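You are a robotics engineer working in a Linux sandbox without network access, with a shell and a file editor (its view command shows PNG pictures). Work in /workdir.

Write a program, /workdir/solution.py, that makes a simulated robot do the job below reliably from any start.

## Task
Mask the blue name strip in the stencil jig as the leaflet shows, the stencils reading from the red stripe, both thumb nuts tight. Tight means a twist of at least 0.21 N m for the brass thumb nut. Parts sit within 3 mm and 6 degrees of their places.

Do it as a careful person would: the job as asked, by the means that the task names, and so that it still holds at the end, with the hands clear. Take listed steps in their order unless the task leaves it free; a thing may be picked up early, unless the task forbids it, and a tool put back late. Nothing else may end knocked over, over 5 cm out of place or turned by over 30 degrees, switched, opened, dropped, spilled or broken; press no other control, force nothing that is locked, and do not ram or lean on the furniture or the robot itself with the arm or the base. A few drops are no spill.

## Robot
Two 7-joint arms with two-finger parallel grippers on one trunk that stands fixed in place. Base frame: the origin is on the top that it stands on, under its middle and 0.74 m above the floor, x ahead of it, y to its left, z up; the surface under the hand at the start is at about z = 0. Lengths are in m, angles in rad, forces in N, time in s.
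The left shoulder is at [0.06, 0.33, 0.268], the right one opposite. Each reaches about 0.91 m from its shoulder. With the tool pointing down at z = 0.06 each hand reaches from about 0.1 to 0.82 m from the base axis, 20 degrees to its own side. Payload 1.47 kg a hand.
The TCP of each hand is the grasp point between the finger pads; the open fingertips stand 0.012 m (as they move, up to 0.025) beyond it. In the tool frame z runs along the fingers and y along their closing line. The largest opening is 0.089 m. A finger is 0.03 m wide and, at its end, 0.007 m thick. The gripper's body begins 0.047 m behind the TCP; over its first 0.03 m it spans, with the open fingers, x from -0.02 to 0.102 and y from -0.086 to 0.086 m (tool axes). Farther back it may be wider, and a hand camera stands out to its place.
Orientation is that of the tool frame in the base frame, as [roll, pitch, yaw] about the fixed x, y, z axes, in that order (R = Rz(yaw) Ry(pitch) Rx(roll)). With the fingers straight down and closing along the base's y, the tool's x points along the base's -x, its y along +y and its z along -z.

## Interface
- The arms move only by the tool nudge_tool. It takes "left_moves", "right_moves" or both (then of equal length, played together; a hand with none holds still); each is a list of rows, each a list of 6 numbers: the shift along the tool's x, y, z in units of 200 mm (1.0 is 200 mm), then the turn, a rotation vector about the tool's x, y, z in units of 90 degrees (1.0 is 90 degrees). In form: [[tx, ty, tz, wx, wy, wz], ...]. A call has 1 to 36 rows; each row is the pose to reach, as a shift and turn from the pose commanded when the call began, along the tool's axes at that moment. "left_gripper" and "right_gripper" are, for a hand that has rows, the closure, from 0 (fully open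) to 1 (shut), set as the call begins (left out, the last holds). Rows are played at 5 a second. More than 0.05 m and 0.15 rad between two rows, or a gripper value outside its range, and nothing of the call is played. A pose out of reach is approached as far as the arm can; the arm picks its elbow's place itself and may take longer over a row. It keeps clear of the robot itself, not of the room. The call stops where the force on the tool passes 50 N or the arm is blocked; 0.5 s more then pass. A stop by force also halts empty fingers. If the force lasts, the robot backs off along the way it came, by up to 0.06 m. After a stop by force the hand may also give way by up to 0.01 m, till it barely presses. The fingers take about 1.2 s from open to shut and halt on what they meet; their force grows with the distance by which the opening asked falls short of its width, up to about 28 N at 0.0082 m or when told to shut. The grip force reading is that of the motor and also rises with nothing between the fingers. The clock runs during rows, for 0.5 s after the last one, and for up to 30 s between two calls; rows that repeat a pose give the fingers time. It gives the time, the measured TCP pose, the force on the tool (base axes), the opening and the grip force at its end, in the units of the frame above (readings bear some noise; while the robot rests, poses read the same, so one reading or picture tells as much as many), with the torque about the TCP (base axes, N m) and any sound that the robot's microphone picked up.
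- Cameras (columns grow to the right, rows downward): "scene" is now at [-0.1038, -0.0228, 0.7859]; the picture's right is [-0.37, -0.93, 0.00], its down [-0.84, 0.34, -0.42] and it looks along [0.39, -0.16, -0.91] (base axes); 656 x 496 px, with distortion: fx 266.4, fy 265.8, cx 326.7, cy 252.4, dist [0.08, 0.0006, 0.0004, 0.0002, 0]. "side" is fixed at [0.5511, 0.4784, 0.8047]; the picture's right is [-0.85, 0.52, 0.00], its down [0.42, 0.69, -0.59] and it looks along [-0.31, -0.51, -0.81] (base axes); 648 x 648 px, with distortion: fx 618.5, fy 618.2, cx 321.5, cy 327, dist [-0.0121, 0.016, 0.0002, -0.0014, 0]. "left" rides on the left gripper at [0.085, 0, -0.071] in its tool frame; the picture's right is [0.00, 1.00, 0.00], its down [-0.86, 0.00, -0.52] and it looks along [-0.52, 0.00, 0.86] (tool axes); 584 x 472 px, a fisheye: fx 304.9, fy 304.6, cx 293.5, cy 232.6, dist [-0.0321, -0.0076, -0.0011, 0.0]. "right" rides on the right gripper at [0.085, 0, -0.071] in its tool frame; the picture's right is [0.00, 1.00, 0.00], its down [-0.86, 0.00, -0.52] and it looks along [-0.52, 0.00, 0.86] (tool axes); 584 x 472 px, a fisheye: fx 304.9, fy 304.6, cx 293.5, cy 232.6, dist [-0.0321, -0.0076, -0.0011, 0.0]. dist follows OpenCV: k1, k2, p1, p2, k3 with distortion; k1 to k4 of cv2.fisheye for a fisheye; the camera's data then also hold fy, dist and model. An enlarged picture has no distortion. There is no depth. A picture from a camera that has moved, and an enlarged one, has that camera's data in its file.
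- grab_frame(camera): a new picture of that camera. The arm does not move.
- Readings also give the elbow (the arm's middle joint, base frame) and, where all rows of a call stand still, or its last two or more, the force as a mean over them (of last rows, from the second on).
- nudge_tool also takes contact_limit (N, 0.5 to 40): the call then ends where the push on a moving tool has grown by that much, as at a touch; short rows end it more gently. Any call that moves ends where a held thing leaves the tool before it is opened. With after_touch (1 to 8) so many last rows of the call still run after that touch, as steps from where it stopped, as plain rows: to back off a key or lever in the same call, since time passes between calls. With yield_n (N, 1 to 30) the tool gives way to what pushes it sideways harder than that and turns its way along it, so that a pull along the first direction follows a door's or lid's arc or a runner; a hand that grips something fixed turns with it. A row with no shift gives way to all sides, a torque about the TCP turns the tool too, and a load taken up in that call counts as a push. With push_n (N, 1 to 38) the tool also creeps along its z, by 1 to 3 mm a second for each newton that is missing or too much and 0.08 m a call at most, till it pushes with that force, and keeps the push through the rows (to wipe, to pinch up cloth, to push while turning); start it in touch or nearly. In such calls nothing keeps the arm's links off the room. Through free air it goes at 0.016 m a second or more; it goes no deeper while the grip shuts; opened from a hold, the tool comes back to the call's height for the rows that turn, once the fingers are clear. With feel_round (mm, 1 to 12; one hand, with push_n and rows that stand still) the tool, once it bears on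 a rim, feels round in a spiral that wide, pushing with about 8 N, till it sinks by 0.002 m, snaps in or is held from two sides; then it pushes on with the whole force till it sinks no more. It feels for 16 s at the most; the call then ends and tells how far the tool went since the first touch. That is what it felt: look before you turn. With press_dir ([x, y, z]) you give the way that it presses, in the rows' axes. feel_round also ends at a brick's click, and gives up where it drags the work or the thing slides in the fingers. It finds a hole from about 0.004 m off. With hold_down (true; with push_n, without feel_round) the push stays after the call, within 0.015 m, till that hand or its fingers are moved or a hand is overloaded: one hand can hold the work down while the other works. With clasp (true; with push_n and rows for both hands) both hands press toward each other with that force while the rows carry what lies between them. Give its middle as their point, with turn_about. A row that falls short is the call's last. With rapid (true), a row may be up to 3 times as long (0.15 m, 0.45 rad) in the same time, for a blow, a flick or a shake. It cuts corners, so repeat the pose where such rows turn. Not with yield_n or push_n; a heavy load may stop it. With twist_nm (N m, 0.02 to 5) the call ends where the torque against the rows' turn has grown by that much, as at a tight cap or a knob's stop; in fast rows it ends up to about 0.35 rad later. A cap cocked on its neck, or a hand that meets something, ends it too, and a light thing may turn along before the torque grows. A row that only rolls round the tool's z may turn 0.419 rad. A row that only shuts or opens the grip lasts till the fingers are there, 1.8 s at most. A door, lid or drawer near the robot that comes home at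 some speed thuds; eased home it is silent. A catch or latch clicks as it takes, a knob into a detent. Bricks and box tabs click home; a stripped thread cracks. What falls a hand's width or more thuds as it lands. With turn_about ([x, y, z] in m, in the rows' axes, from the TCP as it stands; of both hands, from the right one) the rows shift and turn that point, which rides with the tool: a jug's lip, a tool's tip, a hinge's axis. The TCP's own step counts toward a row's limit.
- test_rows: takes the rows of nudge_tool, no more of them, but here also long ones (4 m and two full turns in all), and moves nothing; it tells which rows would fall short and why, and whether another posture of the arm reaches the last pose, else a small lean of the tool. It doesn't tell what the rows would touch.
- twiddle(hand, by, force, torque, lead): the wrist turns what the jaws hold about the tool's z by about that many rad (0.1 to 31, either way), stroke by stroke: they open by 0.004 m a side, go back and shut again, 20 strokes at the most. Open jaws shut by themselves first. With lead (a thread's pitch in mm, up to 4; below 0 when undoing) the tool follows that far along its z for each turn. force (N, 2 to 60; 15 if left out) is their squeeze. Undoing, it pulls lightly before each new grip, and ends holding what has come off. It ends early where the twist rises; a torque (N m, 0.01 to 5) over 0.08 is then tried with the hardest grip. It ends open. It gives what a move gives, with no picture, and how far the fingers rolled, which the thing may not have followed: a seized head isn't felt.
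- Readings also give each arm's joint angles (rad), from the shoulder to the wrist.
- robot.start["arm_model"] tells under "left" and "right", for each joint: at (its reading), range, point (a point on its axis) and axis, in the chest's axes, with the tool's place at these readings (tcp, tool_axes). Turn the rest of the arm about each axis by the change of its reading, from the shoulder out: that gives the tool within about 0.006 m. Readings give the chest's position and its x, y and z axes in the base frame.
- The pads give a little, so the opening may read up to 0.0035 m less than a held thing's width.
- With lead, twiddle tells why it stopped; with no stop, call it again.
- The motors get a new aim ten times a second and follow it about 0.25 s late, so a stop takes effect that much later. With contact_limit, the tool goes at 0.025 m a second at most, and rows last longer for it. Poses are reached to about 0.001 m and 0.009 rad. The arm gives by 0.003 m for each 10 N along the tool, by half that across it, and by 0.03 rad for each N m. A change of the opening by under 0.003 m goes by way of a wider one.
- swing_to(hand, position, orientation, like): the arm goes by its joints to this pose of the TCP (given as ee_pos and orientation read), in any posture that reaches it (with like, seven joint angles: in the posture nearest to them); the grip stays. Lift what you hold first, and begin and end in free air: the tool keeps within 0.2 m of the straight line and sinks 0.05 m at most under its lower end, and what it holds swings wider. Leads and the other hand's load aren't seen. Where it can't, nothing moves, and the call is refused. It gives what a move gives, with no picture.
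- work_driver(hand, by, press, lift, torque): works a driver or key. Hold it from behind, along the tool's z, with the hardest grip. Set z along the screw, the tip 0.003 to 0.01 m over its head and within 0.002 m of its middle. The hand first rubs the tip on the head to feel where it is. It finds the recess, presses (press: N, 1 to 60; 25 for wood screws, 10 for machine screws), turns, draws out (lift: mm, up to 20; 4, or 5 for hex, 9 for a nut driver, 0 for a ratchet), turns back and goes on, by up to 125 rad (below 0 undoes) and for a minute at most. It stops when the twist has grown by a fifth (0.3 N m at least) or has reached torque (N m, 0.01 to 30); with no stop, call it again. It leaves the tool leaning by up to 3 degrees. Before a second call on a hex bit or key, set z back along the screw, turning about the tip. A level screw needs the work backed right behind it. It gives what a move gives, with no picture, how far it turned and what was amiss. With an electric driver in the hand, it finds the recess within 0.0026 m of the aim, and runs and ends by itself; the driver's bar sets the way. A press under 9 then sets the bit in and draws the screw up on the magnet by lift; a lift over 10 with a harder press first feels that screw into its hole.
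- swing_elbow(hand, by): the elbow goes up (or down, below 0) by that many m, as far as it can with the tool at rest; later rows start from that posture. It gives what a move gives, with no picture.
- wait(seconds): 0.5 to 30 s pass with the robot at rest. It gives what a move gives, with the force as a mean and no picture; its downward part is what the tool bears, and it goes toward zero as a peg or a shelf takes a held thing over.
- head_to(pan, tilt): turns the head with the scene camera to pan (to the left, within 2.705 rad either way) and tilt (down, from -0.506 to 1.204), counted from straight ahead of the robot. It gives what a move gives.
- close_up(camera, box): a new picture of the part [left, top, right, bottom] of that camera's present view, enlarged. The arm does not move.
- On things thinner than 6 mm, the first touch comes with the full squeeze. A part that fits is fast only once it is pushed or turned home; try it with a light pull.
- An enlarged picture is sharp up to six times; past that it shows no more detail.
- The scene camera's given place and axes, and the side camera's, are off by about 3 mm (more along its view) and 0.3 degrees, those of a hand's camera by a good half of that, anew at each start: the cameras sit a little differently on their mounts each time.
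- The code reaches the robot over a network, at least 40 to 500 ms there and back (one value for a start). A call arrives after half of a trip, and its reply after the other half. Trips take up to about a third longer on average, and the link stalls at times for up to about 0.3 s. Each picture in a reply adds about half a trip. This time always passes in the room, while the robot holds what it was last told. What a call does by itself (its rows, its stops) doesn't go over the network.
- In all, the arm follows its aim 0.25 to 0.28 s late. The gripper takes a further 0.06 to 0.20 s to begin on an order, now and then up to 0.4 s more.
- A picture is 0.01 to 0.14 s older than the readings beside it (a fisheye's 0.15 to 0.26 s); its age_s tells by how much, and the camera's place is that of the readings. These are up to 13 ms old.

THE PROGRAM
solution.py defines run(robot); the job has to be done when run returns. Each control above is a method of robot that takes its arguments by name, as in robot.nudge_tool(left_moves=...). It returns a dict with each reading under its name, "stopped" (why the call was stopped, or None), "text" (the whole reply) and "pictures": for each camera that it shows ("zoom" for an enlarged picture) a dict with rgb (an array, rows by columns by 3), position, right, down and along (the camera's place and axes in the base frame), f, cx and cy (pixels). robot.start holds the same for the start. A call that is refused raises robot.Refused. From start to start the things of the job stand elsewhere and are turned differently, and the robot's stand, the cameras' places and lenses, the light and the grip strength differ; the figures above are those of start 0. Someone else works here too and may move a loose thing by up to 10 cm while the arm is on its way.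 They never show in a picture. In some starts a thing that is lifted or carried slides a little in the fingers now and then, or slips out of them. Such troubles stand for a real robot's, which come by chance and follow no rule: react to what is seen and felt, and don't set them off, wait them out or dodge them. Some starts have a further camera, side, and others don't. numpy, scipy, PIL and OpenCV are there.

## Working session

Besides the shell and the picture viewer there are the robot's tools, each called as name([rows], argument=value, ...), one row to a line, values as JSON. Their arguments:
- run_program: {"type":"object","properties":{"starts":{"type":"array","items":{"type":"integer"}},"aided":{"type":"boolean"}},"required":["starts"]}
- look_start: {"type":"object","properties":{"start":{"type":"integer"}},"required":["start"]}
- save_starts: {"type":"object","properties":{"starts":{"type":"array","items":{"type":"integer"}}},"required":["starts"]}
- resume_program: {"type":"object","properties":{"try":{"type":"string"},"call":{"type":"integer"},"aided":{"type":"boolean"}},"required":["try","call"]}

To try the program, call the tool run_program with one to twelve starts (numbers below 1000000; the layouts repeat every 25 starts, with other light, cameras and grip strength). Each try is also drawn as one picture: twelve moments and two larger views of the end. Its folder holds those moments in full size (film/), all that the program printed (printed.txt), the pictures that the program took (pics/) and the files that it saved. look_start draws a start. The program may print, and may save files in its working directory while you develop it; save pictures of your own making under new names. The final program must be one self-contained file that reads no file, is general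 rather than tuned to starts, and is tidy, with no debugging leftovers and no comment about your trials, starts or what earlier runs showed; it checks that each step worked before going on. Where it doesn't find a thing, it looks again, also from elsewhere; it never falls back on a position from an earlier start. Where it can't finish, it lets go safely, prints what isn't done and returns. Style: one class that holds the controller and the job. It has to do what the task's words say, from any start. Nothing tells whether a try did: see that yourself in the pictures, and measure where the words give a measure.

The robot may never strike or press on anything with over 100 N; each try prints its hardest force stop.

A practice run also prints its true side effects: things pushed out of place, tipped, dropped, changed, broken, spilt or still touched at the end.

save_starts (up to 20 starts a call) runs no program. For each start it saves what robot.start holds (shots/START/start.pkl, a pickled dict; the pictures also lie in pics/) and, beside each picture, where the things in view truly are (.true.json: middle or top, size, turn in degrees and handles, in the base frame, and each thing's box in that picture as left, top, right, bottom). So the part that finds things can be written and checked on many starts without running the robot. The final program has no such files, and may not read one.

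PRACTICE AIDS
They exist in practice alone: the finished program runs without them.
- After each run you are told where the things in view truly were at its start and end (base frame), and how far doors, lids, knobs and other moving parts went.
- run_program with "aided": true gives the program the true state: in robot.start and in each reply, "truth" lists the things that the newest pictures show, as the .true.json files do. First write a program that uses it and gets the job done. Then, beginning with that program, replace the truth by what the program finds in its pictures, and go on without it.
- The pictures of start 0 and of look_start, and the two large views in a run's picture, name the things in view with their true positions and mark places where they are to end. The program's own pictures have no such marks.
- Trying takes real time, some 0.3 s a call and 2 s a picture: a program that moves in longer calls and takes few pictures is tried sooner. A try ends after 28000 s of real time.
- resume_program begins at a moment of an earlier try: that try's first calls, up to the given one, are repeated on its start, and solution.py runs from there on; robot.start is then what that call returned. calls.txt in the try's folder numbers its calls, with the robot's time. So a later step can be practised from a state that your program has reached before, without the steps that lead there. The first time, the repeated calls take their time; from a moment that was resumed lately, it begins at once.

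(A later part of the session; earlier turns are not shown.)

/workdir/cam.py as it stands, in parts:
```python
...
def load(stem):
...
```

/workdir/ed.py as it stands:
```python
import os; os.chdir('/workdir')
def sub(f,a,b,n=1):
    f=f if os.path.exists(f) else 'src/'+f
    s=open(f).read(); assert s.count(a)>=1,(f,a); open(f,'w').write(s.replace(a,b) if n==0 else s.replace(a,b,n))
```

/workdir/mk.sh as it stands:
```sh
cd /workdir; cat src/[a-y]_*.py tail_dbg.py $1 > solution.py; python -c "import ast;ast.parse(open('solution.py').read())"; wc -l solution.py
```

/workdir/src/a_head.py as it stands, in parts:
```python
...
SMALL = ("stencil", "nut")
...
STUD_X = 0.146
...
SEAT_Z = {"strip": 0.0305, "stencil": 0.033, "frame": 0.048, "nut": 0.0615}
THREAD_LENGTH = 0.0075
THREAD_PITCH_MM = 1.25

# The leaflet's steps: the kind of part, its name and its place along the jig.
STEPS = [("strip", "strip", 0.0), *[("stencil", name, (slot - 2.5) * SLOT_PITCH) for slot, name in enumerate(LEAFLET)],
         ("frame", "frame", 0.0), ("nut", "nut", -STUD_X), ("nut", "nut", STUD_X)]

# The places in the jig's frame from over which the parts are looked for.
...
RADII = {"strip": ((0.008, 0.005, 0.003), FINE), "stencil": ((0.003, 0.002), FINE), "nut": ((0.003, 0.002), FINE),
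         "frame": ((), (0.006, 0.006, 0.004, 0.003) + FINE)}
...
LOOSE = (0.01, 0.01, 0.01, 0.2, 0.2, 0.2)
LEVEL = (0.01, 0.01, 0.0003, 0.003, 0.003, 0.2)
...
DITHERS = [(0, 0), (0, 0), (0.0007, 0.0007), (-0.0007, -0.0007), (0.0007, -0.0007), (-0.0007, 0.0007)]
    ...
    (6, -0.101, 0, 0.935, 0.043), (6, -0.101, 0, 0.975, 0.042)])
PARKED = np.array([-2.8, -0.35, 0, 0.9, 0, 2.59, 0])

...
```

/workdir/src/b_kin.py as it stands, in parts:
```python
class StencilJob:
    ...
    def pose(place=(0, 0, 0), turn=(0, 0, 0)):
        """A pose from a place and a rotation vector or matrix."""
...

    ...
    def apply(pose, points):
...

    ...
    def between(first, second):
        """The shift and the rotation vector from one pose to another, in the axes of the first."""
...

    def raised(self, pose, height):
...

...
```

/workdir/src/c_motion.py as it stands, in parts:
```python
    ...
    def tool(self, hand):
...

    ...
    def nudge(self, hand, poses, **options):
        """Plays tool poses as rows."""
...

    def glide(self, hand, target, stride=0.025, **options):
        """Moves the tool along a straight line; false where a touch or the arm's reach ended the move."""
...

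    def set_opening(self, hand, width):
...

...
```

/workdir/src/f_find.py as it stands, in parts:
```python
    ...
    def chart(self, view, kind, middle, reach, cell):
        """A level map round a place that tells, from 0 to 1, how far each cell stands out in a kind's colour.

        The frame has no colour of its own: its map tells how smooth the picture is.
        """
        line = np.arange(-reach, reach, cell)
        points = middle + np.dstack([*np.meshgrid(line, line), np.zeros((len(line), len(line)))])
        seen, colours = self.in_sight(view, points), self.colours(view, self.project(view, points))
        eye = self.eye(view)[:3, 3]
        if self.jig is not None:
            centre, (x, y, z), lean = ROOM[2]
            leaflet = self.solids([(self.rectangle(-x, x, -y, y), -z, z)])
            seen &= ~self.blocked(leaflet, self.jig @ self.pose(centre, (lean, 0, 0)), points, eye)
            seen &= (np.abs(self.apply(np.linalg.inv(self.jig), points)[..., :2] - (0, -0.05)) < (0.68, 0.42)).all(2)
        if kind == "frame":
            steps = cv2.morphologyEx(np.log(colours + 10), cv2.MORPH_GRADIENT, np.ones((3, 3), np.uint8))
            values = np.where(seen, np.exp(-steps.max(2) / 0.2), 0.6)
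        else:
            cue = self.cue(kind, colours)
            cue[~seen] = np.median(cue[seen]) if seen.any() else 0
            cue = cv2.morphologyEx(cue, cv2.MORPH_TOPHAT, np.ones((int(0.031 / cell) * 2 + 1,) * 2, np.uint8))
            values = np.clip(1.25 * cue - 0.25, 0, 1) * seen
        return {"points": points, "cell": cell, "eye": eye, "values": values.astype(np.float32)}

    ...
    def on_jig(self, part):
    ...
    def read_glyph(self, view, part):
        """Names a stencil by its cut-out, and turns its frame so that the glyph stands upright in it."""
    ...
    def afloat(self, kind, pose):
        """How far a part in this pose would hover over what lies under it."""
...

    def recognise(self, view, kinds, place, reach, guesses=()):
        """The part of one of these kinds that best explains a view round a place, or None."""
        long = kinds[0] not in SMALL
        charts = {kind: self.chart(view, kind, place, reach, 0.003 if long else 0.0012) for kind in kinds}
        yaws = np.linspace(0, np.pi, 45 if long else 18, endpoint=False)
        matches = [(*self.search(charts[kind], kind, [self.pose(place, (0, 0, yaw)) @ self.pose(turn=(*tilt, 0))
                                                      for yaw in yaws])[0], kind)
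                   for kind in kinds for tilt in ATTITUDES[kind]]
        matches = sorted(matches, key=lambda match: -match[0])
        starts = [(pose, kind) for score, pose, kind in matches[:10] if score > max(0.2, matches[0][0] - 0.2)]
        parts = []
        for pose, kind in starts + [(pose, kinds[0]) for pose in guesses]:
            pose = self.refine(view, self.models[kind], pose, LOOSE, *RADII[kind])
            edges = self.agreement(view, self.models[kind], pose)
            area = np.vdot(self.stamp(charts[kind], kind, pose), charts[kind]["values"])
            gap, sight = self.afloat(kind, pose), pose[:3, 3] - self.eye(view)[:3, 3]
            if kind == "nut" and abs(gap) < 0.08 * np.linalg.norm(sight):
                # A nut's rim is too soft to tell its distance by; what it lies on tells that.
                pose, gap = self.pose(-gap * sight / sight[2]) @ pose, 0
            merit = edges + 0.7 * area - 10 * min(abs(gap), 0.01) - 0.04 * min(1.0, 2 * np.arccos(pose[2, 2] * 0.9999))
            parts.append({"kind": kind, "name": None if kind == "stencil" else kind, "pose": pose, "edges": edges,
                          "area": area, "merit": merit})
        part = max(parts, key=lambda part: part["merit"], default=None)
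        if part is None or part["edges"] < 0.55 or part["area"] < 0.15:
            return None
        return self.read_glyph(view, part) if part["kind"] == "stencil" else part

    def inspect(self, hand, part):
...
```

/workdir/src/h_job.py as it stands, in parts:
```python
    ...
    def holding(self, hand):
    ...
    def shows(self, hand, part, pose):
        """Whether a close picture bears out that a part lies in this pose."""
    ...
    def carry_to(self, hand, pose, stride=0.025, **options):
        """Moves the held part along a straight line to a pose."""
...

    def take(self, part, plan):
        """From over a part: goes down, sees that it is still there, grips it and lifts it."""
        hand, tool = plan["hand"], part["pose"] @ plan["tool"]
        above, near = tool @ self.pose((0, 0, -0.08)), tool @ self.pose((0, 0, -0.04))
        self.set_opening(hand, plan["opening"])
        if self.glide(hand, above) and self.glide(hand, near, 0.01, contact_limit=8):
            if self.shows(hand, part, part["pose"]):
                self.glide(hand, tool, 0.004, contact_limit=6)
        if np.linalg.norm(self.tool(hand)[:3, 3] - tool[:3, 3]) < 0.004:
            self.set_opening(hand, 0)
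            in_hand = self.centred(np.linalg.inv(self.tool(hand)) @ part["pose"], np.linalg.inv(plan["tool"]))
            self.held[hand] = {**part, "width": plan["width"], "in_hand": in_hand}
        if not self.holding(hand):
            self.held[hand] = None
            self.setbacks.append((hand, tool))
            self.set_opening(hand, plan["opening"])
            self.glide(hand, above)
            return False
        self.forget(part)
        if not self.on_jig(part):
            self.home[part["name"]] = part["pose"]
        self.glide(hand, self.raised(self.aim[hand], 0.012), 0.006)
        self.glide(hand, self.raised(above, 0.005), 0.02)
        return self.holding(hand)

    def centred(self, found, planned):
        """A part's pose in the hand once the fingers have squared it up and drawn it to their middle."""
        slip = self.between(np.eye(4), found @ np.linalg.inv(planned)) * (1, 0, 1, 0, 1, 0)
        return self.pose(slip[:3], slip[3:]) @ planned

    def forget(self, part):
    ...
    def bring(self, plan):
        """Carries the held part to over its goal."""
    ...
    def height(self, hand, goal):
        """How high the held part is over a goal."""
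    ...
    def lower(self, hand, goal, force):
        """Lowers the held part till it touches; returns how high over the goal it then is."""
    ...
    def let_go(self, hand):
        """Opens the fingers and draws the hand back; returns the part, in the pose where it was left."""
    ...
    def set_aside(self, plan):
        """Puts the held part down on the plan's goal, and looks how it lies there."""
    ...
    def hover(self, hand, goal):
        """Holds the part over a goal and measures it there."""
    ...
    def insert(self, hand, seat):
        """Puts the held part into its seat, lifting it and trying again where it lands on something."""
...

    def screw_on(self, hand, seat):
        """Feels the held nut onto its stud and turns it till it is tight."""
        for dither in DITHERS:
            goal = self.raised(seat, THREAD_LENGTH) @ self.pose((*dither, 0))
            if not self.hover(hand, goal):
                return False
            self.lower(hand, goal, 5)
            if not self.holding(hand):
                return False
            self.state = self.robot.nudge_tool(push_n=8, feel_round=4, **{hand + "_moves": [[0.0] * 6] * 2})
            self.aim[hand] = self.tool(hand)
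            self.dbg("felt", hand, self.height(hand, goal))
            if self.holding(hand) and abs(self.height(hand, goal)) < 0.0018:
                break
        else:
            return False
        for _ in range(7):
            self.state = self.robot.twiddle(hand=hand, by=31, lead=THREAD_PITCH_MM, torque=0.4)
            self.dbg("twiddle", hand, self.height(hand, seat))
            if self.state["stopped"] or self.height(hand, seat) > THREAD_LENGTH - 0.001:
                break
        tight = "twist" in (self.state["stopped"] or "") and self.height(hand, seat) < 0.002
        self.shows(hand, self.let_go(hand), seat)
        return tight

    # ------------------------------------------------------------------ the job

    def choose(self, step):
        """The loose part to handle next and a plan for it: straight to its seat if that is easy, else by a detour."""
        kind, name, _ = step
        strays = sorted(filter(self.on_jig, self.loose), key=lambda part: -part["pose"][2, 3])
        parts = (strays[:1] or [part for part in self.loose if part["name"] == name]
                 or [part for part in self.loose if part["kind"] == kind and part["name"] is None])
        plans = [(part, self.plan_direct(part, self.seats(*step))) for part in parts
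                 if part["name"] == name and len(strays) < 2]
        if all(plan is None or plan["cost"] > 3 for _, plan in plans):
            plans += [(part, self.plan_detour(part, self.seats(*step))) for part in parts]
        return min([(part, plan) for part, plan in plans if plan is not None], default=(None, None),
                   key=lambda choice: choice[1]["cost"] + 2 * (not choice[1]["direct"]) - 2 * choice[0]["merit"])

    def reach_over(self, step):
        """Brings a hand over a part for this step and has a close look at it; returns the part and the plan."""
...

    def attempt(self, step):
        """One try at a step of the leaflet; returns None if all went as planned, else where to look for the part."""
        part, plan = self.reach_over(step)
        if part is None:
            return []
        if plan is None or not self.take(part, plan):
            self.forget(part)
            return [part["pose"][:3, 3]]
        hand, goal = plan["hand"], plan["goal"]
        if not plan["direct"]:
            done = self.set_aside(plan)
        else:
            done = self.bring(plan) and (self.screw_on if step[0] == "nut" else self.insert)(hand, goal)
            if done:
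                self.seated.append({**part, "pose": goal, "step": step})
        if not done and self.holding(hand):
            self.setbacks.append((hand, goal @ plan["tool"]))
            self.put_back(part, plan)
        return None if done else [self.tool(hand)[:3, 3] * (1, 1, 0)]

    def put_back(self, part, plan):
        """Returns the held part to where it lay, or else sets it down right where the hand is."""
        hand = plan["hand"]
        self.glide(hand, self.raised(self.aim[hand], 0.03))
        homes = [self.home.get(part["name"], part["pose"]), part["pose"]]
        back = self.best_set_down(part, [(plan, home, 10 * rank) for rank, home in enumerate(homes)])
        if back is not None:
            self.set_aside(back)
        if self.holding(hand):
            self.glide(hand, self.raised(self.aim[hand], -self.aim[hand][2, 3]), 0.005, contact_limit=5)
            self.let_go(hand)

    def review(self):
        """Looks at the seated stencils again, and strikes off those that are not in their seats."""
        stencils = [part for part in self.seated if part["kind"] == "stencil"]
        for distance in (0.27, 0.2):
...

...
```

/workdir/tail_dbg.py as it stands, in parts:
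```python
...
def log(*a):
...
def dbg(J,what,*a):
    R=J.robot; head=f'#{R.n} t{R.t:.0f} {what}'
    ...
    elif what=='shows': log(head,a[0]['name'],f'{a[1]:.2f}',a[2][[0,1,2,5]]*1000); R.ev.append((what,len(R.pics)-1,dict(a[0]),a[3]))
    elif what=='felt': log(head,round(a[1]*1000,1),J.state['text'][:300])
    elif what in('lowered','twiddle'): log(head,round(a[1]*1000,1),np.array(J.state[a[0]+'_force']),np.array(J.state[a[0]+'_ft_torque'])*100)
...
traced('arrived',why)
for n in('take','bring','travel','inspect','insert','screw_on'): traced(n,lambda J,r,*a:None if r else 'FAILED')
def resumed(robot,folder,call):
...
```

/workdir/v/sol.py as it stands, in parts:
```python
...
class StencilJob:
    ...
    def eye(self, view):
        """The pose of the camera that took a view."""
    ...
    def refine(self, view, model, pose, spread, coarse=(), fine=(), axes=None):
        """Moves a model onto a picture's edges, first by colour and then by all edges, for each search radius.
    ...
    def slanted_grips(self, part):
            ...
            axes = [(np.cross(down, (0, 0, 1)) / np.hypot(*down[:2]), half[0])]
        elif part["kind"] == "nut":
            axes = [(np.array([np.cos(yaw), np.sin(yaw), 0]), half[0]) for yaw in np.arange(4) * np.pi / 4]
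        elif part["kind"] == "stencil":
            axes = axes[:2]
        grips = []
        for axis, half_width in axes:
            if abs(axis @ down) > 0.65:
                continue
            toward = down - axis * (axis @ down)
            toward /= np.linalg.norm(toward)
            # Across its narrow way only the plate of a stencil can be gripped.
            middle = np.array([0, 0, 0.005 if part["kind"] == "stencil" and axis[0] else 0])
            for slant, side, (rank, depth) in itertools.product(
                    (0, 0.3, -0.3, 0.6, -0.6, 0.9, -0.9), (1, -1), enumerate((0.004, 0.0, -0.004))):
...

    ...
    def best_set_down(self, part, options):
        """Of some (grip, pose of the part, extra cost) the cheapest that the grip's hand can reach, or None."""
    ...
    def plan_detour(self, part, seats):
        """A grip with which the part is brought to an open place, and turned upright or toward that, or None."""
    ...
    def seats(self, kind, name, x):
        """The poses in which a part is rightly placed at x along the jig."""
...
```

```bash
cd /workdir && cat > x3.py <<'E'
RESUME=('018_start3',138)
def tr(J,h):
    t=J.robot.grab_frame(camera=h)['truth']
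    return [(x['yaw'],x['tilt'],x['centre']) for x in t if 'nut' in x['name'] and x['centre'][1]<0][0]
def main(J):
    h='right'; seat=J.seats('nut','nut',STUD_X)
    cur=J.tool(h)@J.held[h]['in_hand']; seat=min(seat,key=lambda s:abs(J.between(s,cur)[5]))
    for tilt,off in ((0.0,0.003),(0.09,0.002),(0.17,0),(0.26,0)):
        goal=J.raised(seat,THREAD_LENGTH)@J.pose((0,off,0),(0,tilt,0))
        J.carry_to(h,J.raised(goal,0.03)); print('tilt',tilt,off,round(J.lower(h,goal,5)*1000,1))
        J.state=J.robot.nudge_tool(push_n=8,feel_round=5,right_moves=[[0.0]*6]*2); J.aim[h]=J.tool(h)
        print(round(J.height(h,goal)*1000,1),[(k,J.state[k]) for k in J.state if not k.startswith(('left_','right_','chest','text','truth','pic'))],tr(J,h))
        J.state=J.robot.twiddle(hand=h,by=9,lead=1.25,torque=0.15); print(J.state['fingers rolled'],J.state['stopped'],round(J.height(h,goal)*1000,1),tr(J,h))
        for i in range(2):
            J.state=J.robot.twiddle(hand=h,by=-16,lead=-1.25); print(' undo',J.state['fingers rolled'],J.state['stopped'],tr(J,h))
            if J.state['stopped']: break
        J.aim[h]=J.tool(h)
        if not J.holding(h): break
        J.glide(h,J.raised(J.aim[h],0.02)); J.held[h]['in_hand']=np.linalg.inv(J.tool(h))@J.pose(tr(J,h)[2],J.tool(h)[:3,:3]@J.held[h]['in_hand'][:3,:3])
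E
sh mk.sh x3.py
```

```text
1435 solution.py
```

resume_program(try="018_start3", call=138, aided=true)

```text
start 3: the program ran to its end; ended at 716 s after 33 calls; force stops 0; side effects: stencil jig is still touched; picture: runs/024_start3/film.png
truly, at the start (base frame, m): blue name strip middle [0.252, -0.01, 0.019], turned -90.0 degrees; arrow stencil middle [0.478, 0.327, 0.019], turned 48.0 degrees; one stencil middle [0.528, 0.248, 0.019], turned -39.0 degrees; zero stencil middle [0.092, 0.161, 0.01], turned 7.0 degrees; zero stencil middle [0.127, 0.011, 0.01], turned 78.0 degrees; letter stencil middle [0.34, 0.35, 0.015], turned 160.0 degrees; star stencil middle [0.247, 0.251, 0.019], turned -5.0 degrees; black clamp frame middle [0.401, -0.412, 0.013], turned -77.0 degrees; brass thumb nut middle [0.166, -0.138, 0.009], turned -154.0 degrees; brass thumb nut middle [0.17, -0.238, 0.009], turned 158.0 degrees; stencil leaflet middle [0.636, -0.01, 0.142], turned -90.0 degrees; stencil work board middle [0.472, -0.01, 0.009], turned -90.0 degrees; stencil jig middle [0.372, -0.01, 0.036], turned -90.0 degrees
truly, at the end (base frame, m): blue name strip middle [0.252, -0.01, 0.019], turned -90.0 degrees; arrow stencil middle [0.478, 0.327, 0.019], turned 48.0 degrees; one stencil middle [0.528, 0.248, 0.019], turned -39.0 degrees; zero stencil middle [0.092, 0.161, 0.01], turned 7.0 degrees; zero stencil middle [0.127, 0.011, 0.01], turned 78.0 degrees; letter stencil middle [0.34, 0.35, 0.015], turned 160.0 degrees; star stencil middle [0.247, 0.251, 0.019], turned -5.0 degrees; black clamp frame middle [0.373, -0.009, 0.048], turned 90.0 degrees; brass thumb nut middle [0.372, 0.136, 0.062], turned -95.0 degrees; brass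 thumb nut middle [0.365, -0.049, 0.03], turned -16.0 degrees; stencil jig middle [0.372, -0.01, 0.036], turned -90.0 degrees; stencil work board middle [0.472, -0.01, 0.009], turned -90.0 degrees; stencil leaflet middle [0.636, -0.01, 0.142], turned -90.0 degrees
tilt 0.0 0.003 0.1
-1.9 [('stopped', None), ('time_s', 433.0), ("right joints allow a turn about the tool's z of", [3.142, -2.967]), ('the right tool went since the first touch', [0.0003, -0.0007, -0.0018])] (-134.0, 0, [0.372, -0.156, 0.069])
9.006 None -4.7 (70.0, 0, [0.372, -0.156, 0.067])
 undo -11.694 it has come off its thread and is still held (21.0, 5, [0.371, -0.157, 0.075])
tilt 0.09 0.002 1.4
-1.9 [('stopped', 'stopped in row 2 (right hand): it sank and bears again, or is held from two sides; the commanded pose is now the measured one'), ('time_s', 527.9), ("right joints allow a turn about the tool's z of", [3.142, -3.142]), ('the right tool went since the first touch', [0.0005, -0.0019, -0.0031]), ('stopped in row 2 (right hand)', 'it sank and bears again, or is held from two sides; the commanded pose is now the measured one')] (-136.0, 0, [0.372, -0.156, 0.069])
9.006 None -3.5 (68.0, 0, [0.372, -0.156, 0.067])
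 undo -13.579 None (20.0, 0, [0.372, -0.156, 0.069])
 undo -6.475 it has come off its thread and is still held (-140.0, 2, [0.371, -0.156, 0.075])
tilt 0.17 0 2.7
-0.1 [('stopped', None), ('time_s', 692.6), ("right joints allow a turn about the tool's z of", [2.793, -3.142]), ('the right tool went since the first touch', [0.0003, 0.004, -0.0025])] (73.0, 11, [0.374, -0.152, 0.071])
2.443 the grip shut on nothing 0.2 (-16.0, 0, [0.365, -0.049, 0.03])
 undo 0.0 the jaws are shut, and hold nothing (-16.0, 0, [0.365, -0.049, 0.03])
seated 2 t 715 calls 171
```

```bash
cd /workdir && python - <<'E'
from ed import sub
import re
s=open('src/h_job.py').read()
a=s.index('    def take(self, part, plan):'); b=s.index('    def centred(')
s=s[:a]+'''    def grasp(self, part, plan):
        """From over a part: goes down, sees that it is still there and grips it."""
        hand, tool = plan["hand"], part["pose"] @ plan["tool"]
        above, near = tool @ self.pose((0, 0, -0.08)), tool @ self.pose((0, 0, -0.04))
        self.set_opening(hand, plan["opening"])
        if self.glide(hand, above) and self.glide(hand, near, 0.01, contact_limit=8):
            if part.get("on stud") or self.shows(hand, part, part["pose"]):
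                self.glide(hand, tool, 0.004, contact_limit=6)
        if np.linalg.norm(self.tool(hand)[:3, 3] - tool[:3, 3]) < 0.004:
            self.set_opening(hand, 0)
            in_hand = self.centred(np.linalg.inv(self.tool(hand)) @ part["pose"], np.linalg.inv(plan["tool"]))
            self.held[hand] = {**part, "width": plan["width"], "in_hand": in_hand}
        if self.holding(hand):
            return True
        self.held[hand] = None
        self.setbacks.append((hand, tool))
        self.set_opening(hand, plan["opening"])
        self.glide(hand, above)
        return False

    def lift(self, hand):
        """Lifts the gripped part clear of its neighbours, but lets go of one that holds fast."""
        start = self.aim[hand]
        if not self.glide(hand, self.raised(start, 0.012), 0.003, contact_limit=10) and self.holding(hand):
            self.setbacks.append((hand, start))
            self.glide(hand, start, 0.003, contact_limit=15)
            self.let_go(hand)
            return False
        self.dbg("lifted", self.state[hand + "_force"], self.state[hand + "_grip_force"])
        self.glide(hand, self.raised(start, 0.085), 0.02)
        return self.holding(hand)

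'''+s[b:]
a=s.index('    def screw_on('); b=s.index('    # ------------------------------------------------------------------ the job')
s=s[:a]+'''    def find_stud(self, hand, seat):
        """Sets the held nut on its stud, feeling for the thread where it lands on the stud's end."""
        for dither in DITHERS:
            goal = self.raised(seat, THREAD_LENGTH) @ self.pose((*dither, 0))
            if not self.hover(hand, goal) or abs(self.held[hand]["in_hand"][0, 2]) > 0.09:
                return False
            height = self.lower(hand, goal, 5)
            if abs(height) < 0.001 or not self.holding(hand):
                return self.holding(hand)
            if height > -0.003:
                self.state = self.robot.nudge_tool(push_n=6, feel_round=5, **{hand + "_moves": [[0.0] * 6] * 2})
                self.aim[hand] = self.tool(hand)
                self.dbg("felt", hand, self.height(hand, goal))
                if "sank" in (self.state["stopped"] or "") and -0.004 < self.height(hand, goal) < 0.005:
                    return self.holding(hand)
        return False

    def wrench(self, hand):
        """Turns a nut on with the hardest grip, till the twist is ample or the fingers slip; returns the twist."""
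        self.glide(hand, self.aim[hand] @ self.pose(turn=(0, 0, -1.0)))
        self.set_opening(hand, 0)
        twists = [0]
        while len(twists) < 18 and max(twists) < AMPLE_TWIST:
            self.nudge(hand, [self.aim[hand] @ self.pose(turn=(0, 0, 0.11))])
            twists.append(self.state[hand + "_ft_torque"][2])
        self.set_opening(hand, 0.045)
        self.dbg("wrench", twists)
        return max(twists)

    def tighten(self, hand, seat):
        """Runs the nut down its stud, draws it tight and lets go; tells whether it is tight on the frame."""
        twist = 0
        for _ in range(7):
            self.state = self.robot.twiddle(hand=hand, by=31, lead=THREAD_PITCH_MM, torque=0.15)
            self.aim[hand] = self.tool(hand)
            self.dbg("twiddle", hand, self.height(hand, seat))
            if "twist" in (self.state["stopped"] or ""):
                twist = self.wrench(hand)
            elif self.state["stopped"]:
                break
            if twist > ENOUGH_TWIST:
                break
        down = self.height(hand, seat) < 0.6 * THREAD_LENGTH
        return (self.shows(hand, self.let_go(hand), seat) or down) and twist > ENOUGH_TWIST

'''+s[b:]
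a=s.index('    def attempt('); b=s.index('    def put_back(')
s=s[:a]+'''    def deliver(self, part, plan):
        """Does with the gripped part what the plan says."""
        hand, goal = plan["hand"], plan["goal"]
        if part.get("on stud"):
            return self.tighten(hand, goal)
        if not self.lift(hand):
            return False
        if not plan["direct"]:
            return self.set_aside(plan)
        if part["kind"] == "nut":
            return self.bring(plan) and self.find_stud(hand, goal) and self.tighten(hand, goal)
        return self.bring(plan) and self.insert(hand, goal)

    def attempt(self, step):
        """One try at a step of the leaflet; returns None if all went as planned, else where to look for the part."""
        part, plan = self.reach_over(step)
        if part is None:
            return []
        self.forget(part)
        if plan is None or not self.grasp(part, plan):
            return [part["pose"][:3, 3]]
        if not self.on_jig(part):
            self.home[part["name"]] = part["pose"]
        hand = plan["hand"]
        if self.deliver(part, plan):
            if plan["direct"]:
                self.seated.append({**part, "pose": plan["goal"], "step": step})
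            return None
        if self.holding(hand):
            self.setbacks.append((hand, plan["goal"] @ plan["tool"]))
            if self.put_back(part, plan):
                return None
        return [self.tool(hand)[:3, 3] * (1, 1, 0)]

'''+s[b:]
a=s.index('    def put_back('); b=s.index('    def review(')
s=s[:a]+'''    def put_back(self, part, plan):
        """Returns the held part to where it lay, or else sets it down right where the hand is."""
        hand = plan["hand"]
        self.glide(hand, self.raised(self.aim[hand], 0.03))
        homes = [self.home.get(part["name"], part["pose"]), part["pose"]]
        back = self.best_set_down(part, [(plan, home, 10 * rank) for rank, home in enumerate(homes)])
        if back is not None and self.set_aside(back):
            return True
        if self.holding(hand):
            self.glide(hand, self.raised(self.aim[hand], -self.aim[hand][2, 3]), 0.005, contact_limit=5)
            self.let_go(hand)
        return False

'''+s[b:]
open('src/h_job.py','w').write(s)
sub('a_head.py','THREAD_PITCH_MM = 1.25\n','''THREAD_PITCH_MM = 1.25

# Twists at the wrist in N m: the least that counts as tight, with room for the reading's noise, and the one aimed at.
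ENOUGH_TWIST = 0.25
AMPLE_TWIST = 0.4
''')
sub('f_find.py','''        return self.read_glyph(view, part) if part["kind"] == "stencil" else part
''','''        if part["kind"] == "nut":
            return self.note_stud(part)
        return self.read_glyph(view, part) if part["kind"] == "stencil" else part

    def note_stud(self, nut):
        """Marks a nut that stands on a stud; it may be screwed on, and is taken to be halfway down the thread."""
        for x in (-STUD_X, STUD_X):
            place = self.apply(self.jig, (x, 0, SEAT_Z["nut"] + THREAD_LENGTH / 2))
            offset = nut["pose"][:3, 3] - place
            if np.hypot(*offset[:2]) < 0.009 and abs(offset[2]) < 0.02 and nut["pose"][2, 2] > 0.93:
                return {**nut, "pose": self.pose(place), "on stud": True}
        return {**nut, "on stud": False}
''')
sub('h_job.py','''        if all(plan is None or plan["cost"] > 3 for _, plan in plans):
            plans += [(part, self.plan_detour(part, self.seats(*step))) for part in parts]
''','''        if all(plan is None or plan["cost"] > 3 for _, plan in plans):
            plans += [(part, self.plan_detour(part, self.seats(*step))) for part in parts if not part.get("on stud")]
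''')
sub('tail_dbg.py',"log(head,round(a[1]*1000,1),J.state['text'][:300])","log(head,round(a[1]*1000,1),J.state.get(f'the {a[0]} tool went since the first touch'))")
sub('tail_dbg.py',"""f"short {J.between(J.tool(hand),target)*1000} {J.state['text'][:260]!r}\"""","""f"short {np.round(J.between(J.tool(hand),target)*1000)} {[l[:150] for l in J.state['text'].split(chr(10)) if not l.startswith(('left','right','chest','time'))]}\"""")
sub('tail_dbg.py',"('take','bring','travel','inspect','insert','screw_on')","('grasp','lift','bring','travel','inspect','insert','find_stud','tighten')")
E
cat t14.py; cat t10.py; cat viz.py | head -50; ls -la runs/013_start0
```

```text
from viz import *
from tr import parts
import time
np.set_printoptions(precision=1,suppress=True,linewidth=170)
g=build()
for d in RUNS:
    D=loadrun(d); J=g['StencilJob'](M2(D)); J.jig,J.mount=pickle.load(open(d+'/cal.pkl','rb')); T=parts(J,D['truth'])[1]; known=[]; t=time.time(); z=[0]
    for p in D['pics']:
        if p['tag'][0]!='survey': continue
        v=mkview(J,p); J.photo=lambda h:v
        far=[q for q in D['pics'] if q['tag'][0]=='far' and np.allclose(q['pic']['position'],p['pic']['position'],atol=0.002)]
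        def zoom(h,pts):
            z[0]+=1
            if np.ptp(pts,axis=0).max()<0.15:
                for q in far:
                    if np.linalg.norm(np.array(q['tag'][1]['centre'])-pts.mean(0))<0.03: return mkview(J,q)
            return v
        J.zoom=zoom; db=J.scan(p['camera'],known)
    out=[]
    for k in known:
        e,m=min([(np.linalg.norm(k['pose'][:3,3]-q['pose'][:3,3]),q) for q in T],key=lambda a:a[0])
        if e>0.007 or m['name']!=k['name']: out.append(f"{m['name']}->{k['name']} {e*1000:.0f} {k['edges']:.2f}")
    miss=[q['name'] for q in T if all(np.linalg.norm(k['pose'][:3,3]-q['pose'][:3,3])>0.02 for k in known)]
    print(d[-7:],len(known),'zooms',z,'doubt',len(db),out,'miss',miss,round(time.time()-t,1))
from viz import *
from tr import parts
from mont import mont
import time,sys
from multiprocessing import Pool
np.set_printoptions(precision=1,suppress=True,linewidth=170)
g=build(); tags=sys.argv[1].split(','); kinds=sys.argv[2].split(',')
def one(d):
    D=loadrun(d); J=g['StencilJob'](M2(D)); J.jig,J.mount=pickle.load(open(d+'/cal.pkl','rb')); out=[]
    for i,p in enumerate(D['pics']):
        if p['tag'][0] not in tags: continue
        t=p['tag'][1]; T=parts(J,[t])[1][0]
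        if T['kind'] not in kinds: continue
        v=mkview(J,p); t0=time.time(); small=T['kind'] in('stencil','nut')
        r=J.recognise(v,('stencil','nut') if small else (T['kind'],),T['pose'][:3,3]+(0.004,-0.003,0),0.06 if small else 0.23)
        o={'id':(d.split('start')[1],i,p['tag'][0]),'T':T,'r':r,'time':time.time()-t0}
        o['img']=draw(J,v,J.models[r['name'] or r['kind']],r['pose']) if r else bgr(p)
        out.append(o)
    return out
R=sum(Pool(2).map(one,RUNS),[]); pickle.dump([{k:o[k] for k in o if k!='img'} for o in R],open('v/rec_'+sys.argv[1]+'.pkl','wb'))
bad=[];S={}
for o in R:
    T,r=o['T'],o['r']
    if r is None: print(o['id'],T['name'],T['tilt'],'NONE'); bad.append(o); continue
    e=(r['pose'][:3,3]-T['pose'][:3,3])*1000; tilt=np.degrees(np.arccos(np.clip(r['pose'][2,2],-1,1)))
    per={'zero':180,'strip':180,'frame':180,'nut':1e-9}.get(T['name'],360)
    dy=(np.degrees(np.arctan2(r['pose'][1,0],r['pose'][0,0])-np.arctan2(T['pose'][1,0],T['pose'][0,0]))+per/2)%per-per/2
    ok=r['name']==T['name'] and np.abs(e).max()<float(sys.argv[3]) and abs(tilt-T['tilt'])<float(sys.argv[3])*1.5 and abs(dy)<4
    S.setdefault(T['name'],[]).append([*e,tilt-T['tilt'],100*r['edges'],100*r['area'],100*r.get('dbg',(0,0))[0],-100*r.get('dbg',(0,0))[1]])
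    if not ok: print(o['id'],T['name'],T['tilt'],'->',r['name'],e,round(tilt),round(dy),f"{r['edges']:.2f} {r['area']:.2f}"); bad.append(o)
for k,a in S.items(): a=np.array(a); print(k,len(a),'med',np.median(a,0),'sd',1.48*np.median(np.abs(a-np.median(a,0)),0),'min',a[:,4:].min(0))
print('time',np.mean([o['time'] for o in R]))
if bad: mont([o['img'] for o in bad[:12]],'v/a.png',4,0.75)
from data import *
def draw(J,v,model,pose,img=None,sc=1,by=False):
    if img is None: img=cv2.resize(np.clip(v['rgb'],0,255).astype(np.uint8)[...,::-1],None,fx=sc,fy=sc,interpolation=cv2.INTER_CUBIC)
    P,A,o,px,w=J.edge_offsets(v,model,pose,0.0005,by)
    if len(P):
        for (u,vv),oo,p in zip((J.project(v,P)+0.5)*sc-0.5,o,px):
            c=(0,0,255) if not np.isfinite(oo) else (0,255,0) if abs(oo)<np.hypot(p,0.0003) else (255,0,255)
            cv2.circle(img,(int(u*16),int(vv*16)),18,c,-1,cv2.LINE_AA,4)
    return img
def mkview(J,p):
    J.state=dict(J.state); J.state[p['camera']+'_grip_width']=p['w']
    return J.view(p['camera'],p['pic'])
RUNS=sorted(glob.glob('/workdir/runs/01[23]_start*'),key=lambda d:int(d.split('start')[1]))
class M2(Mock):
    def __init__(s,D): s.start=D['start']
total 15124
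drwxr-xr-x  2 agent agent     4096 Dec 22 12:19 .
drwxr-xr-x 47 agent agent     4096 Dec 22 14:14 ..
-rw-r--r--  1 agent agent      619 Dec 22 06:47 cal.pkl
-rw-r--r--  1 agent agent     1585 Jan  1  1970 calls.txt
-rw-r--r--  1 agent agent 14182508 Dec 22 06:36 data.pkl
-rw-r--r--  1 agent agent  1237896 Jan  1  1970 film.png
-rw-r--r--  1 agent agent       14 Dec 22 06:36 printed.txt
-rw-r--r--  1 agent agent    37939 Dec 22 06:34 solution.py
```

```bash
cd /workdir && python t14.py 2>&1 | cut -c1-200 > v/t14_old.txt; python - <<'E'
from ed import sub
sub('f_find.py','''            cue[~seen] = np.median(cue[seen]) if seen.any() else 0
''','''            usual = np.median(cue[seen]) if seen.any() else 0
            cue = np.where(seen, np.maximum(cue, usual - 0.2) if kind in SMALL else cue, usual).astype(np.float32)
''')
sub('f_find.py','''            seen &= (np.abs(self.apply(np.linalg.inv(self.jig), points)[..., :2] - (0, -0.05)) < (0.68, 0.42)).all(2)
''','''            seen &= (np.abs(self.apply(np.linalg.inv(self.jig), points)[..., :2] - (0, -0.05)) < (0.68, 0.42)).all(2)
        for arm in self.arms.values():
            seen &= np.linalg.norm(points[..., :2] - arm["foot"][:2], axis=2) > FOOT_RADIUS
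''')
sub('a_head.py','PARKED =','FOOT_RADIUS = 0.067\nPARKED =')
sub('f_find.py','''        parts = []
        for pose, kind in starts + [(pose, kinds[0]) for pose in guesses]:
            pose = self.refine(view, self.models[kind], pose, LOOSE, *RADII[kind])
''','''        starts = [(pose, kind, LOOSE) for pose, kind in starts + [(pose, kinds[0]) for pose in guesses]]
        # A long part's distance is hard to tell, so it is also tried lying flat on what is under it.
        starts += [(self.landed(view, kind, self.pose(pose[:3, 3], (0, 0, np.arctan2(pose[1, 0], pose[0, 0])))),
                    kind, LEVEL) for pose, kind, _ in starts if long and pose[2, 2] > 0.99]
        parts = []
        for pose, kind, spread in starts:
            pose = self.refine(view, self.models[kind], pose, spread, *RADII[kind])
''')
sub('f_find.py','''            gap, sight = self.afloat(kind, pose), pose[:3, 3] - self.eye(view)[:3, 3]
            if kind == "nut" and abs(gap) < 0.08 * np.linalg.norm(sight):
                # A nut's rim is too soft to tell its distance by; what it lies on tells that.
                pose, gap = self.pose(-gap * sight / sight[2]) @ pose, 0
''','''            gap = self.afloat(kind, pose)
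            if kind == "nut" and abs(gap) < 0.08 * np.linalg.norm(pose[:3, 3] - self.eye(view)[:3, 3]):
                # A nut's rim is too soft to tell its distance by; what it lies on tells that.
                pose, gap = self.landed(view, kind, pose), 0
''')
sub('f_find.py','''    def recognise(''','''    def landed(self, view, kind, pose):
        """A part's pose, moved along the line of sight till it rests on what lies under it."""
        sight = pose[:3, 3] - self.eye(view)[:3, 3]
        return self.pose(-self.afloat(kind, pose) * sight / sight[2]) @ pose

    def recognise(''')
E
python t14.py 2>&1 | cut -c1-200 > v/t14_new.txt; paste -d'\n' v/t14_old.txt v/t14_new.txt; python t10.py near,look,far strip,frame 2.0 | cut -c1-200; python t10.py near,look,far stencil,nut 2.5 | cut -c1-200
```

```text
_start0 13 zooms [19] doubt 2 ['strip->strip 8 0.88', 'nut->nut 194 0.59', 'nut->nut 116 0.67', 'letter->nut 164 0.65'] miss [] 9.9
_start0 12 zooms [15] doubt 0 ['nut->nut 197 0.64', 'letter->nut 163 0.64'] miss [] 8.8
_start1 10 zooms [12] doubt 1 [] miss [] 6.5
_start1 10 zooms [10] doubt 0 [] miss [] 6.0
_start2 12 zooms [12] doubt 0 ['one->nut 159 0.56', 'one->nut 245 0.67'] miss [] 6.4
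_start2 11 zooms [11] doubt 0 ['one->nut 245 0.67'] miss [] 6.3
_start3 10 zooms [12] doubt 0 [] miss [] 7.3
_start3 10 zooms [10] doubt 0 [] miss [] 5.8
_start4 11 zooms [11] doubt 0 ['zero->None 26 0.80'] miss [] 9.6
_start4 10 zooms [10] doubt 0 ['strip->strip 47 0.67'] miss ['strip'] 6.5
_start5 11 zooms [11] doubt 0 ['strip->nut 156 0.61'] miss [] 9.6
_start5 10 zooms [10] doubt 0 [] miss [] 5.7
_start6 13 zooms [19] doubt 2 ['strip->strip 7 0.91', 'zero->nut 124 0.63', 'arrow->nut 175 0.60', 'nut->nut 150 0.69'] miss [] 8.3
_start6 11 zooms [15] doubt 0 ['strip->strip 7 0.91', 'arrow->nut 175 0.60'] miss [] 9.6
_start7 11 zooms [16] doubt 3 ['strip->strip 8 0.93', 'one->nut 262 0.64', 'frame->frame 9 0.64'] miss [] 10.6
_start7 11 zooms [11] doubt 0 ['strip->strip 8 0.93', 'one->nut 262 0.64'] miss [] 9.2
_start8 10 zooms [10] doubt 0 [] miss [] 5.5
_start8 10 zooms [10] doubt 0 [] miss [] 8.4
_start9 11 zooms [14] doubt 1 ['zero->nut 192 0.64', 'one->None 2 0.91'] miss [] 6.5
_start9 10 zooms [11] doubt 0 ['one->None 2 0.91'] miss [] 8.9
start10 12 zooms [16] doubt 0 ['strip->strip 8 0.90', 'one->one 14 0.88', 'star->nut 231 0.66', 'zero->nut 151 0.67'] miss [] 7.6
start10 12 zooms [16] doubt 0 ['one->one 14 0.88', 'zero->nut 151 0.67', 'zero->nut 158 0.56'] miss [] 9.1
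start11 10 zooms [12] doubt 0 ['strip->strip 9 0.90', 'nut->nut 8 0.65'] miss [] 5.9
start11 10 zooms [10] doubt 0 ['nut->nut 8 0.65'] miss [] 8.2
start13 12 zooms [17] doubt 1 ['arrow->nut 126 0.62', 'strip->nut 115 0.58'] miss [] 7.9
start13 11 zooms [15] doubt 0 ['arrow->nut 126 0.62'] miss [] 9.8
start23 10 zooms [10] doubt 0 [] miss [] 5.6
start23 10 zooms [10] doubt 0 [] miss [] 6.8
('1', 19, 'near') strip 0 -> strip [-0.1  0.1  2.2] 1 0 0.90 0.79
('3', 19, 'near') strip 0 -> strip [ 0.7  0.5 -3. ] 1 0 0.92 1.00
('5', 17, 'near') strip 8 -> strip [-0.7 -0.  -3.2] 5 0 0.88 0.51
('7', 18, 'near') strip 0 -> strip [-0.5  0.9 -3.2] 1 0 0.92 1.00
('9', 22, 'near') strip 0 -> strip [-0.1  0.5 -2.9] 1 0 0.92 1.00
('10', 20, 'near') strip 0 -> strip [-0.1 -0.2 -3.3] 1 0 0.92 1.00
('11', 19, 'near') strip 0 -> strip [-0.4 -0.1 -3. ] 1 0 0.91 1.00
('13', 20, 'near') strip 0 -> strip [-0.7 -0.3  2.1] 1 -1 0.92 0.86
strip 14 med [-0.6  0.3 -0.3  1.1 91.5 84.2  0.   0. ] sd [ 0.5  0.8  3.7  0.5  1.2 22.9  0.   0. ] min [83.4 51.2  0.   0. ]
frame 42 med [ 0.2 -0.  -0.4  0.1 83.4 55.9  0.   0. ] sd [0.6 0.6 0.6 0.4 4.5 3.1 0.  0. ] min [69.1 49.9  0.   0. ]
time 0.3066963255405426
('0', 1, 'far') arrow 11 -> arrow [-0.6 -0.2  2.6] 11 0 0.92 0.92
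('0', 2, 'far') one 11 -> one [-2.7 -0.7  3.8] 11 -1 0.92 0.96
('0', 5, 'far') letter 0 -> letter [1.  0.1 2.9] 1 0 0.87 0.86
('0', 6, 'far') star 0 NONE
('1', 2, 'far') one 11 -> one [ 1.9 -1.   3.3] 11 0 0.89 0.95
('1', 4, 'far') zero 0 -> zero [ 0.9 -0.8  2.7] 1 0 0.86 0.80
('1', 5, 'far') letter 0 -> letter [-0.8 -1.   3.3] 1 0 0.87 0.86
('1', 6, 'far') star 0 -> star [-0.7 -2.1  3.9] 1 0 0.86 0.89
('1', 8, 'far') nut 0 -> nut [ 0.7 -1.4  0.1] 4 0 0.87 0.87
('2', 1, 'far') one 11 -> one [0.7 0.1 3.2] 11 0 0.94 0.94
('2', 2, 'far') zero 0 -> zero [-0.5  1.3  2.6] 0 0 0.92 0.91
('2', 3, 'far') zero 11 -> zero [-1.3 -1.   4.7] 11 0 0.93 0.93
('2', 5, 'far') star 11 -> star [-0.4  0.   4.2] 11 0 0.90 0.91
('3', 4, 'far') zero 0 NONE
('4', 1, 'far') arrow 0 -> arrow [0.8 0.4 4. ] 1 0 0.89 0.88
('4', 3, 'far') zero 0 -> zero [-0.3  1.2  2.8] 1 0 0.90 0.88
('4', 4, 'far') zero 0 -> zero [-0.3  0.6  3.9] 1 0 0.86 0.90
('4', 5, 'far') letter 0 -> letter [0.7 1.5 4.2] 1 0 0.91 0.91
('5', 1, 'far') arrow 0 -> arrow [-1.8 -1.8  4.5] 0 0 0.95 0.91
('5', 2, 'far') one 11 -> one [0.8 0.3 2.6] 12 0 0.87 0.77
('6', 2, 'far') one 0 -> one [-0.7 -0.3  2.8] 1 0 0.95 0.94
('6', 5, 'far') letter 0 -> letter [-2.3 -0.1  4.8] 0 0 0.94 0.89
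('6', 8, 'far') nut 0 -> nut [-0.4 -2.3  1.6] 16 0 0.84 0.91
('7', 1, 'far') arrow 0 -> arrow [-0.9 -0.3  3.9] 0 0 0.88 0.93
('7', 6, 'far') star 11 -> star [ 0.  -1.   3.9] 11 0 0.94 0.92
('8', 2, 'far') one 0 -> one [-1.3 -2.4  3.5] 1 0 0.82 0.96
('8', 5, 'far') letter 0 -> letter [-1.7  0.   2.5] 0 0 0.89 0.90
('8', 6, 'far') star 0 -> star [-1.9 -0.3  3.5] 1 0 0.86 0.91
('9', 1, 'far') arrow 0 -> arrow [-1.1 -0.   3.2] 4 0 0.94 0.90
('9', 2, 'far') one 73 -> None [-1.1 -0.9  1.6] 73 0 0.91 0.98
('9', 3, 'far') zero 11 -> zero [1.1 0.8 3. ] 11 0 0.90 0.89
('9', 5, 'far') letter 0 -> letter [-1.7 -0.8  3.9] 1 0 0.86 0.86
('9', 25, 'near') one 73 -> None [-0.   1.1  0.3] 73 0 0.88 0.84
('9', 27, 'look') one 73 -> None [-0.6  0.5  0.1] 74 1 0.92 0.91
('10', 1, 'far') arrow 11 -> arrow [-0.3 -1.8  2.9] 11 0 0.86 0.93
('10', 2, 'far') zero 0 -> zero [-0.4 -0.6  2.8] 3 0 0.94 0.86
('10', 3, 'far') zero 0 -> zero [-2.1 -1.5  3.4] 2 0 0.83 0.89
('10', 4, 'far') letter 0 -> letter [-1.1 -1.1  2.5] 3 0 0.93 0.86
('10', 7, 'far') one 0 -> one [ 1.2 -3.3  0.2] 0 0 0.94 0.82
('10', 8, 'far') nut 0 -> nut [ 1.2 -2.2  0.1] 4 0 0.79 0.89
('10', 9, 'far') nut 0 -> nut [ 0.1 -2.5 -0.2] 2 0 0.81 0.88
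('11', 1, 'far') arrow 19 -> arrow [ 0.8 -0.6  2.7] 19 0 0.92 0.87
('11', 2, 'far') one 0 -> one [-1.8 -1.6  2.6] 2 0 0.88 0.92
('11', 3, 'far') zero 0 -> zero [ 1.6 -0.6  4.7] 0 0 0.94 0.94
('11', 9, 'far') nut 0 -> nut [ 1.5 -2.7 -0.3] 1 0 0.80 0.93
('13', 2, 'far') one 0 -> one [-2.7 -0.4  4.4] 1 0 0.94 0.93
('13', 5, 'far') letter 0 -> letter [ 0.  -0.2  3.5] 5 0 0.94 0.87
('13', 8, 'far') nut 0 -> nut [-0.8 -1.5  0.4] 6 0 0.82 0.89
('23', 1, 'far') arrow 11 -> arrow [ 0.8 -0.2  2.8] 11 0 0.87 0.95
('23', 2, 'far') one 0 -> one [-0.4 -1.4  3.3] 1 0 0.86 0.85
arrow 28 med [-0.2 -0.1  0.9  0.4 94.  89.8  0.   0. ] sd [1.  0.7 1.2 0.7 2.7 4.1 0.  0. ] min [79.4 73.   0.   0. ]
one 30 med [-0.4 -0.3  0.4  0.7 93.6 91.5  0.   0. ] sd [0.9 0.9 0.7 0.5 2.3 5.1 0.  0. ] min [82.3 76.5  0.   0. ]
zero 54 med [-0.3 -0.2  0.8  0.6 94.1 88.5  0.   0. ] sd [0.6 0.7 1.  0.3 2.4 3.  0.  0. ] min [83.1 73.9  0.   0. ]
letter 28 med [-0.3 -0.2  0.6  0.7 93.9 87.2  0.   0. ] sd [0.7 0.5 0.7 0.3 2.6 2.  0.  0. ] min [81.6 78.3  0.   0. ]
nut 60 med [-0.4 -0.3 -0.4  0.8 79.4 93.3  0.   0. ] sd [0.8 0.7 0.2 0.9 5.8 3.9 0.  0. ] min [64.8 18.   0.   0. ]
star 27 med [-0.4 -0.2  0.5  0.7 93.7 87.4  0.   0. ] sd [0.5 0.7 0.7 0.4 2.5 4.4 0.  0. ] min [86.1 68.4  0.   0. ]
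time 0.36100640151177954
```

```bash
cd /workdir && python - <<'E'
from ed import sub
sub('f_find.py','''            merit = edges + 0.7 * area - 10 * min(abs(gap), 0.01) - 0.04 * min(1.0, 2 * np.arccos(pose[2, 2] * 0.9999))
''','''            merit = edges + 0.7 * area - (50 if long else 10) * min(abs(gap), 0.004 if long else 0.01)
            merit -= 0.04 * min(1.0, 2 * np.arccos(pose[2, 2] * 0.9999))
''')
import pickle
for o in pickle.load(open('v/rec_near,look,far.pkl','rb')):
    r=o['r']
    if r and o['T']['kind']=='nut' and r['edges']+r['area']<1.6: print(o['id'],o['T']['tilt'],o['T']['pose'][:3,3],round(r['edges'],2),round(r['area'],2))
E
sed -i "s/{k\['edges'\]:.2f}\")/{k['edges']:.2f} {k['area']:.2f} {np.round(J.apply(np.linalg.inv(J.jig),k['pose'][:3,3])*1000)}\")/" t14.py; python t14.py | grep -e "->" | cut -c1-220;  python t10.py near,look,far strip,frame 2.0 | cut -c1-200
```

```text
('1', 9, 'far') 0 [ 0.267 -0.192  0.018] 0.65 0.92
('4', 20, 'near') 0 [ 0.417 -0.565  0.018] 0.71 0.62
('8', 8, 'far') 0 [ 0.258 -0.265  0.018] 0.76 0.18
('23', 9, 'far') 0 [ 0.122 -0.11   0.009] 0.76 0.58
_start0 12 zooms [15] doubt 0 ['nut->nut 197 0.64 0.55 [ 172. -340.   13.]', 'letter->nut 163 0.64 0.25 [-483. -340.   16.]'] miss [] 7.8
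_start2 11 zooms [11] doubt 0 ['one->nut 245 0.67 0.64 [-435. -393.   15.]'] miss [] 5.5
_start4 10 zooms [10] doubt 0 ['frame->frame 8 0.67 0.47 [341.  20.  14.]'] miss [] 5.5
_start6 11 zooms [15] doubt 0 ['arrow->nut 175 0.60 0.64 [-382. -345.   14.]'] miss [] 6.4
_start7 11 zooms [11] doubt 0 ['one->nut 262 0.64 0.21 [-430. -387.   15.]'] miss [] 5.2
_start9 10 zooms [11] doubt 0 ['one->None 2 0.91 0.98 [-388.  121.   18.]'] miss [] 5.2
start10 12 zooms [16] doubt 0 ['one->one 14 0.88 0.77 [  47. -189.   22.]', 'zero->nut 151 0.67 0.35 [-247.  319.   24.]', 'zero->nut 158 0.56 0.28 [-337.  319.   24.]'] miss [] 6.8
start11 10 zooms [10] doubt 0 ['nut->nut 8 0.65 0.48 [  83. -242.   16.]'] miss [] 5.1
start13 11 zooms [15] doubt 0 ['arrow->nut 126 0.62 0.46 [-383. -339.   16.]'] miss [] 6.7
('1', 19, 'near') strip 0 -> strip [-0.1  0.1  2.2] 1 0 0.90 0.79
('5', 17, 'near') strip 8 -> strip [-0.7 -0.  -3.2] 5 0 0.88 0.51
('13', 20, 'near') strip 0 -> strip [-0.7 -0.3  2.1] 1 -1 0.91 0.86
strip 14 med [-0.6  0.3 -0.3  0.  87.4 84.2  0.   0. ] sd [ 0.5  0.8  1.4  0.2  5.9 23.   0.   0. ] min [80.3 51.2  0.   0. ]
frame 42 med [ 0.2 -0.  -0.4  0.1 83.4 55.9  0.   0. ] sd [0.5 0.6 0.5 0.5 4.3 3.1 0.  0. ] min [69.1 49.9  0.   0. ]
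time 0.2691345640591213
```

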